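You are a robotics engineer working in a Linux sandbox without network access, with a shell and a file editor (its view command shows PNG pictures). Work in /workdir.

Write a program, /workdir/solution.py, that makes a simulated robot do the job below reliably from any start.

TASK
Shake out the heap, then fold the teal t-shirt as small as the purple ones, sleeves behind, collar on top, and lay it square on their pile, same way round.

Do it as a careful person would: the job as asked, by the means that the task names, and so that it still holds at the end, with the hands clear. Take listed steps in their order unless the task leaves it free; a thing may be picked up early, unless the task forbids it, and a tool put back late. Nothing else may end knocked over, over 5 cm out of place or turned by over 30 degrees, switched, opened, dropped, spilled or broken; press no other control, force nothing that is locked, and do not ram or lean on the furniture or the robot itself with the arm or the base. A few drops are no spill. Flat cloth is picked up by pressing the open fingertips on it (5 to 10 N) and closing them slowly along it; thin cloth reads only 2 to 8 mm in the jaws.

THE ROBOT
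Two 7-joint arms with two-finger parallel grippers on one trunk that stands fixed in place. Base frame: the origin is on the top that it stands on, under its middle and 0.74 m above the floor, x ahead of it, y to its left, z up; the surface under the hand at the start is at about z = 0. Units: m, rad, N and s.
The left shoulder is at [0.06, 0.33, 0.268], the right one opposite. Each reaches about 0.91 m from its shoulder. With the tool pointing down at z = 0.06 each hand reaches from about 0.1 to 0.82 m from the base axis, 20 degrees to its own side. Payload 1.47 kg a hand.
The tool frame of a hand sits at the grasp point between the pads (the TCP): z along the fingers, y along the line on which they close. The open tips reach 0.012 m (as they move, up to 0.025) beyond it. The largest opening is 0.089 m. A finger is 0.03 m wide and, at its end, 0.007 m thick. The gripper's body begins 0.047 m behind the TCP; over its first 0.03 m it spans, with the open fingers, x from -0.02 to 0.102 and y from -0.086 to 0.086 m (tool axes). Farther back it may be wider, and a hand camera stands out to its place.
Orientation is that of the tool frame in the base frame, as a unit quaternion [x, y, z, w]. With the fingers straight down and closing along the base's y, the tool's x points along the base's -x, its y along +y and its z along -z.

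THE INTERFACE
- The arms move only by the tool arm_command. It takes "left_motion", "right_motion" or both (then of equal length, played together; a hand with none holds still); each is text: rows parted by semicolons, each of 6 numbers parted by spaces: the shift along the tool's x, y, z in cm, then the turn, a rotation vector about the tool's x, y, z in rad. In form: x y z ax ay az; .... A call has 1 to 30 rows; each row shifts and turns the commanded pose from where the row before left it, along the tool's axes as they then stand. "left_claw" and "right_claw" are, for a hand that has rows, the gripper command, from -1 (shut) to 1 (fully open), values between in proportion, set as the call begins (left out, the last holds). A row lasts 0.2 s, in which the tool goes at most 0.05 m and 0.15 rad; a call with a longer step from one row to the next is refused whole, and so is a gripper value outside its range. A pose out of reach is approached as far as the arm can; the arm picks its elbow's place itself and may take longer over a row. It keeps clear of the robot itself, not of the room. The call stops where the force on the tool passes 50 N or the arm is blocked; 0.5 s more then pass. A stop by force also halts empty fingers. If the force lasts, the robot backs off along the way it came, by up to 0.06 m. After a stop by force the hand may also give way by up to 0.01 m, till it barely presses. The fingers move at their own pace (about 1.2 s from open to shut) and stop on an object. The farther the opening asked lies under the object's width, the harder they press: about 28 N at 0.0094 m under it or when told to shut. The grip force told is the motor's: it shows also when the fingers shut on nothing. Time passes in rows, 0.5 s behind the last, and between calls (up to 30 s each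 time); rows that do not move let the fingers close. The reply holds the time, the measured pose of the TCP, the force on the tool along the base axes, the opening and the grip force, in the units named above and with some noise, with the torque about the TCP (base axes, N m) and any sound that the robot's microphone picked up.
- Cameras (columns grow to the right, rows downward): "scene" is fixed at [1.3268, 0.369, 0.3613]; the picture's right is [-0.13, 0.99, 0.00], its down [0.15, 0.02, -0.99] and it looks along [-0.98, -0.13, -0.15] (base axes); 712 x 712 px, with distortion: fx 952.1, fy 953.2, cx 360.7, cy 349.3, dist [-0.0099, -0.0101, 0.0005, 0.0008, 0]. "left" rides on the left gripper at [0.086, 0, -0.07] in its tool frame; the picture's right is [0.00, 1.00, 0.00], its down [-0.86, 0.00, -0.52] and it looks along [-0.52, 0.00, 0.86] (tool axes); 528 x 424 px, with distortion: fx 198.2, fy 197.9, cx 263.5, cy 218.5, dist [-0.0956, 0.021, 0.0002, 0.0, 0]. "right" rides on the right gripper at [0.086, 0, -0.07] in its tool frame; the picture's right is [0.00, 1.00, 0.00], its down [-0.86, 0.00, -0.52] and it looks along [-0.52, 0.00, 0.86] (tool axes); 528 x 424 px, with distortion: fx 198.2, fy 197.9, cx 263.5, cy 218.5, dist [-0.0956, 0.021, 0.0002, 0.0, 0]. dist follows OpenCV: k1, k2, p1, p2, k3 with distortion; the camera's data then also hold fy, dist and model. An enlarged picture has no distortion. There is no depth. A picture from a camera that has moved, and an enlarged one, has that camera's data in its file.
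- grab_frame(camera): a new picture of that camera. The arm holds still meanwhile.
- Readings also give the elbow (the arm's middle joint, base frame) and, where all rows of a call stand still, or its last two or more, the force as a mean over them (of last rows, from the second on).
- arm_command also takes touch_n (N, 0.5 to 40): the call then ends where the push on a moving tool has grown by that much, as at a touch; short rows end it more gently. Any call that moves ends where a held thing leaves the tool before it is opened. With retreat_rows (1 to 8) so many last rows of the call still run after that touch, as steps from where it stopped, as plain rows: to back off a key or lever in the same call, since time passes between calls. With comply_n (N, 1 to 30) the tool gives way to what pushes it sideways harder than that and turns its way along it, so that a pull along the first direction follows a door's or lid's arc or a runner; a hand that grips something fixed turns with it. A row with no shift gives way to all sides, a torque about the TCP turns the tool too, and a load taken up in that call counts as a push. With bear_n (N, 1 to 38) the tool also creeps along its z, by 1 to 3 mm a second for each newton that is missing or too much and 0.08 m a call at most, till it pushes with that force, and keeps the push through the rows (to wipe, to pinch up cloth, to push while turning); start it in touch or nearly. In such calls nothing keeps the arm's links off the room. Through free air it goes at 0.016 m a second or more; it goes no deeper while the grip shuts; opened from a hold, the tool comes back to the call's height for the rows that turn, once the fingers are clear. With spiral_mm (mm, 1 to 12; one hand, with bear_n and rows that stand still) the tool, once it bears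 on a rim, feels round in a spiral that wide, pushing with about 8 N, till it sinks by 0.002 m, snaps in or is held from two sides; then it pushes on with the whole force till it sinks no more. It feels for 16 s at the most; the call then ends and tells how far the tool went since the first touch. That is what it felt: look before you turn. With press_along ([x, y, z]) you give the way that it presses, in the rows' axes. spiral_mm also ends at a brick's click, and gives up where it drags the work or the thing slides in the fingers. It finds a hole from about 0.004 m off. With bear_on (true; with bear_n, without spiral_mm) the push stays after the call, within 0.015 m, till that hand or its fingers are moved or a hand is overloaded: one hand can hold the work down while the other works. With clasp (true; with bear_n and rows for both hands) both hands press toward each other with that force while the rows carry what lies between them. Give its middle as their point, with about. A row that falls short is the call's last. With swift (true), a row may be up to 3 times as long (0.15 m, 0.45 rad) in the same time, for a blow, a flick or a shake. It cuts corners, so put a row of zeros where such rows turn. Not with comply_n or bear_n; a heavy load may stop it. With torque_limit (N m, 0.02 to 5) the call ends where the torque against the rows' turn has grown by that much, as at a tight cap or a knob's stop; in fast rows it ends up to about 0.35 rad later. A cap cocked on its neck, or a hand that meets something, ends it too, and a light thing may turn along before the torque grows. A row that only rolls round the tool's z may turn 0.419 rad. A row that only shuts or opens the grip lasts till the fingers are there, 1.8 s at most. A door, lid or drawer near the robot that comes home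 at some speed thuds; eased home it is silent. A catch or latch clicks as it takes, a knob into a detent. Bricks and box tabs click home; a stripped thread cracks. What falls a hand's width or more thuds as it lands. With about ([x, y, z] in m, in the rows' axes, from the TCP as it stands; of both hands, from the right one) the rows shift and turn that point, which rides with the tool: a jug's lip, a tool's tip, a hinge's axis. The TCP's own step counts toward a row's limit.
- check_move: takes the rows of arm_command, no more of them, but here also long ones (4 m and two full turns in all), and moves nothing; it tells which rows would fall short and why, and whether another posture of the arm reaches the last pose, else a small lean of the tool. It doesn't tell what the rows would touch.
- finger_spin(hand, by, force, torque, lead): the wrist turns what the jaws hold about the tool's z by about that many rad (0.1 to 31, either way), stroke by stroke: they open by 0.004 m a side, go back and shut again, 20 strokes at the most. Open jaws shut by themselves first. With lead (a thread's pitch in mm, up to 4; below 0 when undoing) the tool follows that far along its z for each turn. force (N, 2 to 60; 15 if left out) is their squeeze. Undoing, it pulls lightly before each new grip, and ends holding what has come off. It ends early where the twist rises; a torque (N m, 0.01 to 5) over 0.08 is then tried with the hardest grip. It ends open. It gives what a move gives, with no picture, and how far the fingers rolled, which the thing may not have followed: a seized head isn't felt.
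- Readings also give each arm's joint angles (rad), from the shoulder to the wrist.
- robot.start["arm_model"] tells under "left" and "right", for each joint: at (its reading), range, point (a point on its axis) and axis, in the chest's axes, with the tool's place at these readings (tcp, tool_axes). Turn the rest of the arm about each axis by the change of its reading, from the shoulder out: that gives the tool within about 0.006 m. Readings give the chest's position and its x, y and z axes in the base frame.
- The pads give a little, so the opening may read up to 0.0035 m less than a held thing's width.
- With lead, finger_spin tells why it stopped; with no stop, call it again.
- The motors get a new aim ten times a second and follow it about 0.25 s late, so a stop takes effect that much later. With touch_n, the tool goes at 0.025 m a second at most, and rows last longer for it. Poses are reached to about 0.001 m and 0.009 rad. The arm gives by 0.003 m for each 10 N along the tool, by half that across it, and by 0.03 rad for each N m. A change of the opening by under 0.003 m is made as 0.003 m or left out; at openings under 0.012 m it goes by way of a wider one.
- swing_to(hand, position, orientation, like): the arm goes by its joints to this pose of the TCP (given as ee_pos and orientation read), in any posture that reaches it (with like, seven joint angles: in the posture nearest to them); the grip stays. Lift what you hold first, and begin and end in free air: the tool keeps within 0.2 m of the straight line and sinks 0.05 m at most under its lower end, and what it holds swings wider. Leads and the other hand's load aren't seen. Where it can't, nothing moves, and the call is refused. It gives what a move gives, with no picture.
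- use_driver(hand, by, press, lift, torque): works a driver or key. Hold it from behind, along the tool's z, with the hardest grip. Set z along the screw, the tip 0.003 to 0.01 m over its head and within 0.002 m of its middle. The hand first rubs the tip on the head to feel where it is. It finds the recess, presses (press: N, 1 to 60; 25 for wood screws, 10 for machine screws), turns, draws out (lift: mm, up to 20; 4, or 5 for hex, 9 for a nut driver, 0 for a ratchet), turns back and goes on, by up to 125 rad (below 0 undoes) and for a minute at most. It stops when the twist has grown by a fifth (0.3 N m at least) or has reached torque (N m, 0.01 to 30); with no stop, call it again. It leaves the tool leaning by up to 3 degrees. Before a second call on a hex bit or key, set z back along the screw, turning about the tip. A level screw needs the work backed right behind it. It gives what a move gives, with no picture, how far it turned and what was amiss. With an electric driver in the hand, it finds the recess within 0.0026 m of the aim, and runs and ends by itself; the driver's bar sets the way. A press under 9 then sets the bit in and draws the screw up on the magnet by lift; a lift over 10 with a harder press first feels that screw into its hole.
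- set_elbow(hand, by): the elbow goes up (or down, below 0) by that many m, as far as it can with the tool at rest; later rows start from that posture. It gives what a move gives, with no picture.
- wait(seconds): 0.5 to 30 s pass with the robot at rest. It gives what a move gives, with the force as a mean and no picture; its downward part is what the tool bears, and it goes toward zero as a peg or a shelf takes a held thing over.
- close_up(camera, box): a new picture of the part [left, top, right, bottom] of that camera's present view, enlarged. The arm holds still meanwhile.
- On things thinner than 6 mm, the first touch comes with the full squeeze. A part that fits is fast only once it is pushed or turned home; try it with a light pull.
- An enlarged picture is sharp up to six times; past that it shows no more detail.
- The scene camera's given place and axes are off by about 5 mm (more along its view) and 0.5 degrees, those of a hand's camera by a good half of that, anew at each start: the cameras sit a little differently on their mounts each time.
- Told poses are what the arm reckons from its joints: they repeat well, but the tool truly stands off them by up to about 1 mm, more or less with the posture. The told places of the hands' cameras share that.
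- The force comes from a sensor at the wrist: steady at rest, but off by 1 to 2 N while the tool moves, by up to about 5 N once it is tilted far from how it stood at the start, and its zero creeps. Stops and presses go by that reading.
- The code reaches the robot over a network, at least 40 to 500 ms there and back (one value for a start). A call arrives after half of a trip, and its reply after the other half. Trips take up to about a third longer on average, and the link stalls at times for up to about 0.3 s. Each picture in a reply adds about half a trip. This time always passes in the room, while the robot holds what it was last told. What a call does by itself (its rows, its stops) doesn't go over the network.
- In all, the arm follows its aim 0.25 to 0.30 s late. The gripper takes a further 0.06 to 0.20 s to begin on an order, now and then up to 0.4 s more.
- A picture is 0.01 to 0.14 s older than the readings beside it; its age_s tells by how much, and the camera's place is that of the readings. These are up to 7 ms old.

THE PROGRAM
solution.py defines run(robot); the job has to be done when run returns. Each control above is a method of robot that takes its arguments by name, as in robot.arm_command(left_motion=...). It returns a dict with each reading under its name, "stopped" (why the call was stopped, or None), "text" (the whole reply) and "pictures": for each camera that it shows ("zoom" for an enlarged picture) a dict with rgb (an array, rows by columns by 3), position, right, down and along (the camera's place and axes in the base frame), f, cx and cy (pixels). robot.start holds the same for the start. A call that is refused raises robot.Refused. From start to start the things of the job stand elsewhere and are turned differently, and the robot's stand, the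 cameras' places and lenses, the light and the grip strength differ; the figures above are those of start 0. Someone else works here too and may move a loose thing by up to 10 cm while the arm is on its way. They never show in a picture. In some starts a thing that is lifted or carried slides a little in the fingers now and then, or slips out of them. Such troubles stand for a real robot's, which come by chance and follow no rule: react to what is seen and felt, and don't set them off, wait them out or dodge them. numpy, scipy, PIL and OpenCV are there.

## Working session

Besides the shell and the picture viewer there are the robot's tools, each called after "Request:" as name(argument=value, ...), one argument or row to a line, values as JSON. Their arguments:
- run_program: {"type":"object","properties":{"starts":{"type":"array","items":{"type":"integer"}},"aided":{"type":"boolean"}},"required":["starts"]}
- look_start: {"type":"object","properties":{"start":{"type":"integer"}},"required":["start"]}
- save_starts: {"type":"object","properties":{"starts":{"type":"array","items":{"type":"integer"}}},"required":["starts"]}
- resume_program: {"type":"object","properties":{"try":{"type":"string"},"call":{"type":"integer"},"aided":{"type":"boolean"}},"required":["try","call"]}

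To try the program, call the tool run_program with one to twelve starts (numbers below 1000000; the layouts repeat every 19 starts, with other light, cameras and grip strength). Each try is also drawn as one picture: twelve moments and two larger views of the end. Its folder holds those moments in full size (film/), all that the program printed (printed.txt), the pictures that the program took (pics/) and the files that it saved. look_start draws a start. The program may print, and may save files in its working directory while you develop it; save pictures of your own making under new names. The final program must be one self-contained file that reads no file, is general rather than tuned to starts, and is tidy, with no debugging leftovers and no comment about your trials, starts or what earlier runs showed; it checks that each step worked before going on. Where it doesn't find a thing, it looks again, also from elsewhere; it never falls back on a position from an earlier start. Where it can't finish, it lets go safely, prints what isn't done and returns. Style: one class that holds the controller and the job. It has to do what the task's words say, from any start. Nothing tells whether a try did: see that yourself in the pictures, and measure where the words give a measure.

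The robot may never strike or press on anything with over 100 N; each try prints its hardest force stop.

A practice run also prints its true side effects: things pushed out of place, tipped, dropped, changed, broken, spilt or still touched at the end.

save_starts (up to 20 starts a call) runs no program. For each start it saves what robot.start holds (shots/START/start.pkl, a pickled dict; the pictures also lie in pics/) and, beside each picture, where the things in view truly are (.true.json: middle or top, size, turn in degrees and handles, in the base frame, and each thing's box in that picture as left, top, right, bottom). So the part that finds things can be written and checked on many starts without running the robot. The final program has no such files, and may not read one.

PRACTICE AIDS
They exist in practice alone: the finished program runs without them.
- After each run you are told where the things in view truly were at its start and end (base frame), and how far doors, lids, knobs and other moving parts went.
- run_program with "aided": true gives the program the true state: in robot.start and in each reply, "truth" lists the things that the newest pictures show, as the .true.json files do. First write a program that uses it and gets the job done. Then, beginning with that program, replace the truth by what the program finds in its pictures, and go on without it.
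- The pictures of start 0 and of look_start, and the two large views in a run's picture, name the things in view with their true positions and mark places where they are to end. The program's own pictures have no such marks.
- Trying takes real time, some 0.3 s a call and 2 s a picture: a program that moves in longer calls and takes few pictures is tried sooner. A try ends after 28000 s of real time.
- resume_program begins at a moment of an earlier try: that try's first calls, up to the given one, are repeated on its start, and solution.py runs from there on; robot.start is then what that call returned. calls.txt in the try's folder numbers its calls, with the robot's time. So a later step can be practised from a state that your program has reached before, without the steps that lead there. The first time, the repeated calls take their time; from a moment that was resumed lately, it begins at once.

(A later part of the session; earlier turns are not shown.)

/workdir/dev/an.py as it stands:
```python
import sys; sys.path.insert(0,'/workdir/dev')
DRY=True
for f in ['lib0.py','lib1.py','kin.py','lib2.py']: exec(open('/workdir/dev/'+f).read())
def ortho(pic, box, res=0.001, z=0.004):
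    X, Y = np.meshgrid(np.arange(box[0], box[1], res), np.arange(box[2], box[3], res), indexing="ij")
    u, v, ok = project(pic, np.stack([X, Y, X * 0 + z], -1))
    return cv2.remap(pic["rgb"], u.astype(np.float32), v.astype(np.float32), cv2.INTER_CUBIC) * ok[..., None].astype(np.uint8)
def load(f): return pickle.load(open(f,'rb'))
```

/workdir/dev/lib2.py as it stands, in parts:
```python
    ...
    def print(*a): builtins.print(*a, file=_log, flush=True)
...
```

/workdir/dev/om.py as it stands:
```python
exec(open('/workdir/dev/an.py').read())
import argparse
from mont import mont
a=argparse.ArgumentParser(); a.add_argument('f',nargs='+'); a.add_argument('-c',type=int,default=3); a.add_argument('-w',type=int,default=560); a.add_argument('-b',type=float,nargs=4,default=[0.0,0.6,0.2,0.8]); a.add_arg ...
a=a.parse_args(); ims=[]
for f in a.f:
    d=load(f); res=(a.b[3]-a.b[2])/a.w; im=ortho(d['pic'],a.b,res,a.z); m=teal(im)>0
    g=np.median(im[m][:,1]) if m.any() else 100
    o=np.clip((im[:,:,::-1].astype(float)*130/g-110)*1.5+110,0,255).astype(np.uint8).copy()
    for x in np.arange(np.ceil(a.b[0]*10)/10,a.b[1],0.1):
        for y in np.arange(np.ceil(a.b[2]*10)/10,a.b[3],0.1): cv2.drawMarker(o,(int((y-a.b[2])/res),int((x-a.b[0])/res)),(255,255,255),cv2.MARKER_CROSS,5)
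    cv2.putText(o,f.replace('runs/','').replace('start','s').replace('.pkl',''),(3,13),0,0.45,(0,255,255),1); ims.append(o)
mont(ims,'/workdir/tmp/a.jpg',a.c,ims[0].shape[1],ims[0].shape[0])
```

View /workdir/tmp/a.jpg

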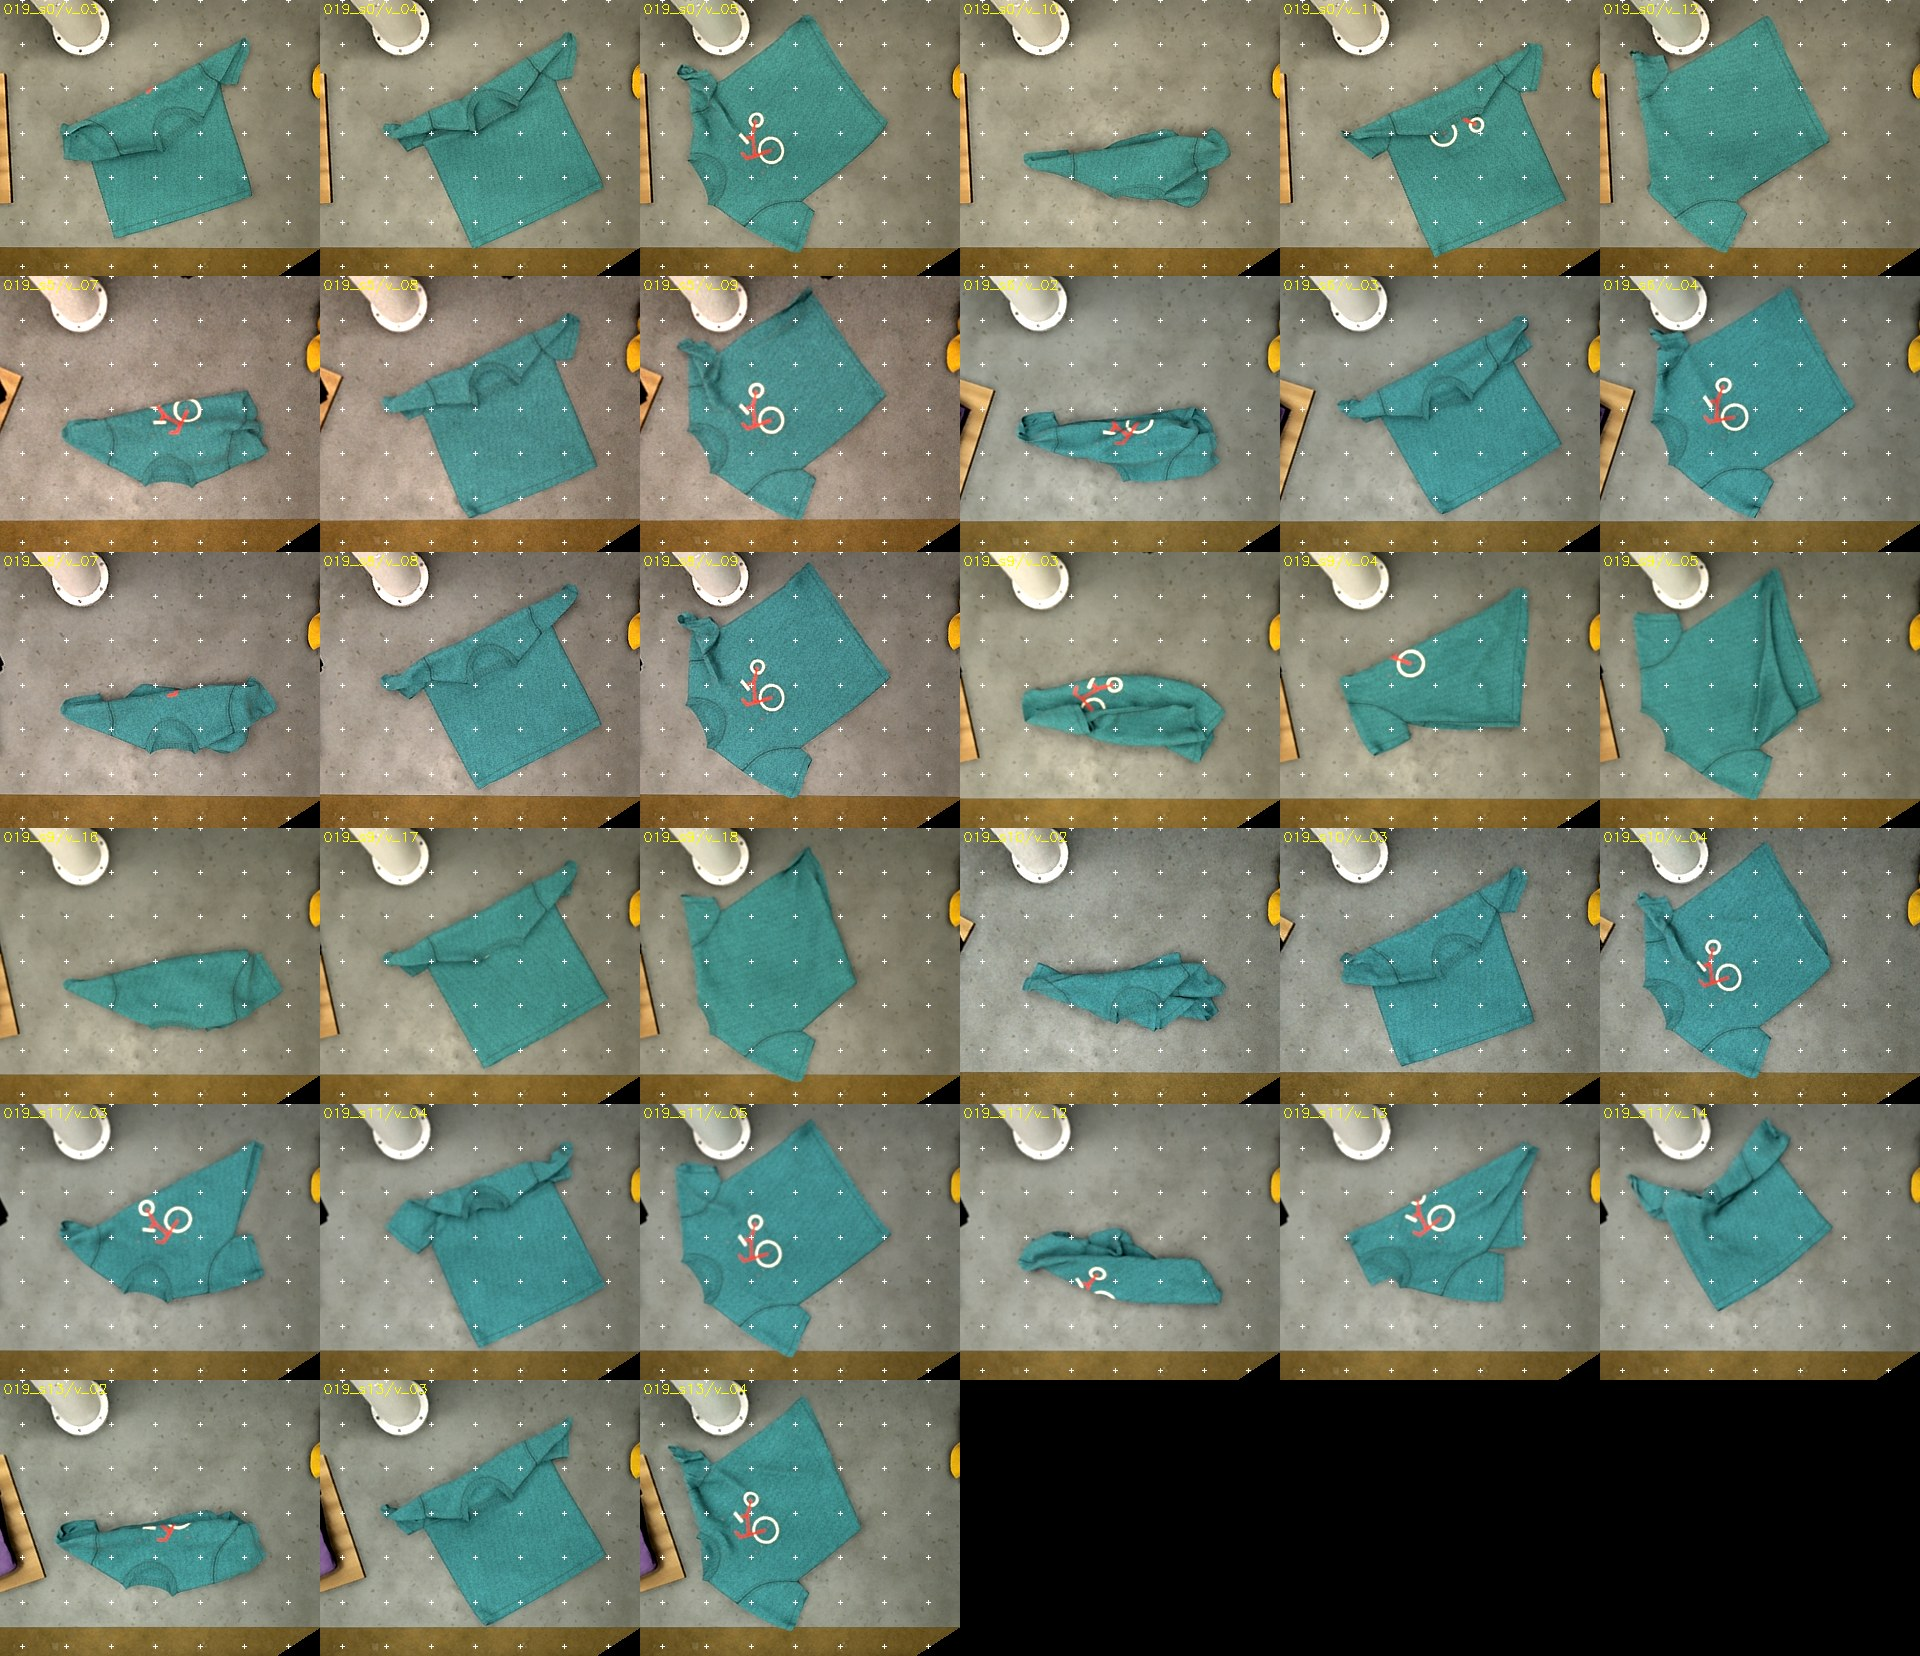

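```bash
cd /workdir; python3 - <<'P'
import glob,pickle,numpy as np,re
for d in sorted(glob.glob('runs/01[6-9]_start*')):
    o=[];h=[]
    for f in sorted(glob.glob(d+'/v_*.pkl')):
        t=pickle.load(open(f,'rb')).get('truth') or []
        for x in t:
            if 'board' in x['name']: o.append(x['centre'][:2])
            if 'duster' in x['name']: h.append(x['centre'][:2])
    print(d[5:],len(o),np.round(np.ptp(o,0),3) if o else '',np.round(np.ptp(h,0),3) if h else '',end=' | ')
P
echo; sed -n '/PIC v_02/,/PIC v_03/p' runs/019_start1/log.txt | cut -c1-190; r=runs/019_start; python3 dev/om.py ${r}1/v_0{2,3,4,5,6,8}.pkl ${r}11/v_{02,10}.pkl ${r}8/v_0{1,2}.pkl -c 5 -w 380 -b 0.15 0.55 0.2 0.8; grep -A1 -h '^> spread' ${r}1/log.txt | cut -c1-200
```

```text
016_start0 6 [0. 0.]  | 016_start1 9 [0. 0.]  | 016_start2 5 [0. 0.]  | 016_start3 8 [0. 0.]  | 016_start4 9 [0. 0.]  | 016_start5 3 [0. 0.]  | 016_start6 9 [0. 0.]  | 016_start8 6 [0. 0.]  | 017_start0 9 [0. 0.]  | 017_start1 9 [0. 0.]  | 017_start10 10 [0. 0.]  | 017_start11 9 [0. 0.]  | 017_start12 9 [0. 0.]  | 017_start2 10 [0. 0.]  | 017_start3 9 [0. 0.]  | 017_start4 11 [0. 0.]  | 017_start5 9 [0. 0.]  | 017_start6 10 [0.018 0.021]  | 017_start8 9 [0. 0.]  | 017_start9 9 [0. 0.]  | 018_start0 14 [0. 0.]  | 018_start1 10 [0. 0.]  | 018_start10 14 [0. 0.]  | 018_start11 16 [0. 0.]  | 018_start12 14 [0. 0.]  | 018_start2 20 [0. 0.]  | 018_start3 12 [0. 0.]  | 018_start4 16 [0. 0.]  | 018_start5 11 [0. 0.]  | 018_start6 12 [0. 0.]  | 018_start8 10 [0. 0.]  | 018_start9 10 [0. 0.]  | 019_start0 14 [0. 0.] [0. 0.] | 019_start1 10 [0. 0.] [0. 0.] | 019_start10 12 [0. 0.] [0. 0.] | 019_start11 15 [0. 0.] [0. 0.] | 019_start13 12 [0.002 0.008] [0. 0.] | 019_start2 11 [0. 0.] [0. 0.] | 019_start3 11 [0. 0.] [0. 0.] |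 019_start4 10 [0. 0.] [0. 0.] | 019_start5 14 [0. 0.] [0. 0.] | 019_start6 12 [0. 0.]  | 019_start8 13 [0. 0.] [0. 0.] | 019_start9 20 [0. 0.] [0. 0.] | 
  #15 PIC v_02 left {'own_corners': [[0.362, 0.705, 0.001], [0.32, 0.636, 0.018], [0.349, 0.306, 0.013], [0.467, 0.707, 0.013]], 'neck': [0.465, 0.49, 0.002], 'top_z': 0.048, 'lies_open': 0.
> spread [{1:G((0.356,0.295) in89) 0:G((0.372,0.757) in-109)} 0.452 (0.300,0.300) 2.042] 
> pinch [{1:[(0.356,0.295,0.033 y-1 l14@-1) (0.009,1.000)] 0:[(0.372,0.757,0.033 y-19 l0@0) (-0.329,-0.944)]}] 
  #16 t=32.5/164 swi l p=[0.372 0.757 0.133] F=[ 0.2 -0.2 -0.3] w=0.0888 e=[0.14 0.44 0.53] q=[-0.9  0.3 -0.   1.9  0.   0.9 -1.3]
  #17 t=34.9/166 swi r p=[0.33  0.296 0.132] F=[ 0.3 -0.5 -1. ] w=0.0888 e=[ 0.14 -0.11  0.45] q=[ 1.2  0.7 -0.   1.3 -0.3  1.   1.4]
  #18 t=36.4/172 arm l p=[0.372 0.757 0.033] F=[ 0.3 -0.1  0.1] w=0.0364 e=[0.17 0.48 0.5 ] q=[-0.9  0.5 -0.   2.   0.   0.7 -1.3]
  #18 t=36.4/172 arm r p=[0.356 0.295 0.034] F=[ 0.2 -0.2 -1.1] w=0.0364 e=[ 0.16 -0.09  0.41] q=[ 1.2  0.9 -0.   1.3 -0.3  0.8  1.4]
  #19 t=37.6/180 arm r p=[0.357 0.297 0.029] F=[-0.5 -0.8  5.8] w=0.0367 e=[ 0.16 -0.09  0.41] q=[ 1.2  0.9 -0.   1.3 -0.3  0.8  1.4]
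  #20 t=39.3/193 arm r p=[0.358 0.314 0.03 ] F=[-0.2 -3.   8.2] w=0.0028 e=[ 0.16 -0.08  0.39] q=[ 1.2  1.  -0.   1.2 -0.3  0.8  1.4]
  #21 t=40.5/205 arm l p=[0.373 0.758 0.029] F=[-0.8 -1.3  6.5] w=0.0372 e=[0.17 0.48 0.5 ] q=[-0.9  0.5 -0.   2.   0.   0.6 -1.3]
  #22 t=42.1/221 arm l p=[0.368 0.742 0.029] F=[0.3 1.3 5.2] w=0.0000 e=[0.16 0.47 0.51] q=[-0.9  0.4 -0.   2.1  0.   0.6 -1.3]
  #23 t=44.0/238 arm l p=[0.368 0.742 0.029] F=[0.4 0.9 2.2] w=0.0361 e=[0.16 0.47 0.51] q=[-0.9  0.4 -0.   2.1  0.   0.6 -1.3]
  #24 t=45.6/252 arm l p=[0.368 0.747 0.029] F=[-0.2 -0.5  2.2] w=0.0361 e=[0.17 0.47 0.51] q=[-0.9  0.5 -0.   2.   0.   0.6 -1.3]
  #25 t=46.8/265 arm l p=[0.369 0.748 0.028] F=[-1.9 -1.1  7.8] w=0.0367 e=[0.17 0.47 0.5 ] q=[-0.9  0.5 -0.   2.   0.   0.6 -1.3]
  #26 t=48.4/281 arm l p=[0.364 0.731 0.028] F=[-0.3  0.8  5.3] w=0.0000 e=[0.16 0.46 0.51] q=[-0.9  0.4 -0.   2.1  0.   0.6 -1.3]
  #27 t=50.3/300 arm l p=[0.364 0.732 0.029] F=[0.3 0.6 2.2] w=0.0361 e=[0.16 0.46 0.51] q=[-0.9  0.4 -0.   2.1  0.   0.6 -1.3]
  #28 t=51.9/313 arm l p=[0.366 0.739 0.029] F=[-0.2  0.   1.3] w=0.0361 e=[0.17 0.47 0.51] q=[-0.9  0.5 -0.   2.1  0.   0.6 -1.3]
  #29 t=53.2/324 arm l p=[0.366 0.74  0.028] F=[-0.5 -1.   6.7] w=0.0364 e=[0.17 0.47 0.51] q=[-0.9  0.5 -0.   2.1  0.   0.6 -1.3]
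  #30 t=54.8/340 arm l p=[0.361 0.724 0.028] F=[-0.2  1.6  5.9] w=0.0000 e=[0.16 0.46 0.52] q=[-0.9  0.4 -0.   2.1  0.   0.6 -1.3]
  #31 t=57.1/360 arm l p=[0.362 0.725 0.03 ] F=[0.2 0.4 1. ] w=0.0361 e=[0.16 0.46 0.52] q=[-0.9  0.4 -0.   2.1  0.   0.6 -1.3]
! pinch failed: the fingers did not catch the cloth
! spread failed: the fingers did not catch the cloth
> recover [] 
  #32 t=58.3/372 arm l p=[0.362 0.724 0.03 ] F=[ 0.  -0.6  1.7] w=0.0252 e=[0.16 0.46 0.52] q=[-0.9  0.4 -0.   2.1  0.   0.6 -1.3]
  #33 t=59.7/384 arm l p=[0.36  0.724 0.115] F=[-0.1 -0.4 -0.3] w=0.0249 e=[0.13 0.42 0.54] q=[-0.9  0.2 -0.   2.1  0.   0.8 -1.3]
  #34 t=62.1/401 arm r p=[0.358 0.314 0.032] F=[-0.2 -0.7 -0.1] w=0.0249 e=[ 0.16 -0.08  0.39] q=[ 1.2  1.  -0.   1.2 -0.3  0.8  1.4]
  #35 t=63.5/408 arm r p=[0.342 0.311 0.113] F=[-0.2 -0.3 -0.5] w=0.0249 e=[ 0.14 -0.1   0.44] q=[ 1.2  0.8 -0.   1.3 -0.3  0.9  1.4]
  #36 t=65.9/411 swi r p=[ 0.4   -0.101  0.35 ] F=[0.3 0.7 0.2] w=0.0249 e=[ 0.04 -0.33  0.56] q=[ 0.4 -0.2  0.2  1.9  0.   1.4 -0. ]
  #37 t=68.1/412 swi l p=[0.32 0.5  0.45] F=[-0.3 -0.4  0. ] w=0.0249 e=[-0.06  0.27  0.53] q=[-0.5 -0.7 -0.   2.  -0.   1.6  0. ]
  #38 t=69.9/413 arm l p=[0.32 0.5  0.45] F=[-0.2 -0.2  0.1] w=0.0888 e=[-0.06  0.27  0.53] q=[-0.5 -0.7 -0.   2.  -0.   1.6  0. ]
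  #39 PIC v_03 left {'own_corners': [[0.346, 0.678, 0.002], [0.318, 0.637, 0.015], [0.349, 0.318, 0.011], [0.467, 0.707, 0.013]], 'neck': [0.466, 0.492, 0.002], 'top_z': 0.039, 'lies_open': 
> spread [{1:G((0.356,0.295) in89) 0:G((0.372,0.757) in-109)} 0.452 (0.300,0.300) 2.042] 
> pinch [{1:[(0.356,0.295,0.033 y-1 l14@-1) (0.009,1.000)] 0:[(0.372,0.757,0.033 y-19 l0@0) (-0.329,-0.944)]}] 
--
> spread [{1:G((0.355,0.289) in98) 0:G((0.321,0.755) in-70)} 0.457 (0.300,0.300) 2.042] 
> pinch [{1:[(0.355,0.289,0.033 y8 l14@8) (-0.134,0.991)] 0:[(0.321,0.755,0.033 y20 l0@0) (0.337,-0.941)]}] 
--
> spread [{1:G((0.352,0.289) in104) 0:G((0.303,0.755) in-72)} 0.459 (0.300,0.300) 2.042] 
> pinch [{1:[(0.352,0.289,0.033 y14 l11@14) (-0.241,0.971)] 0:[(0.303,0.755,0.033 y18 l0@0) (0.316,-0.949)]}] 
--
> spread [{1:G((0.333,0.281) in78) 0:G((0.286,0.765) in-67)} 0.476 (0.300,0.300) 2.042] 
> pinch [{1:[(0.333,0.281,0.033 y-12 l3@-12) (0.199,0.980)] 0:[(0.286,0.765,0.033 y23 l0@0) (0.398,-0.918)]}] 
--
> spread [{1:G((0.302,0.299) in105) 0:G((0.328,0.771) in-105)} 0.460 (0.300,0.300) 2.042] 
> pinch [{1:[(0.302,0.299,0.033 y15 l8@15) (-0.260,0.965)] 0:[(0.328,0.771,0.033 y-15 l0@0) (-0.256,-0.967)]}] 
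```

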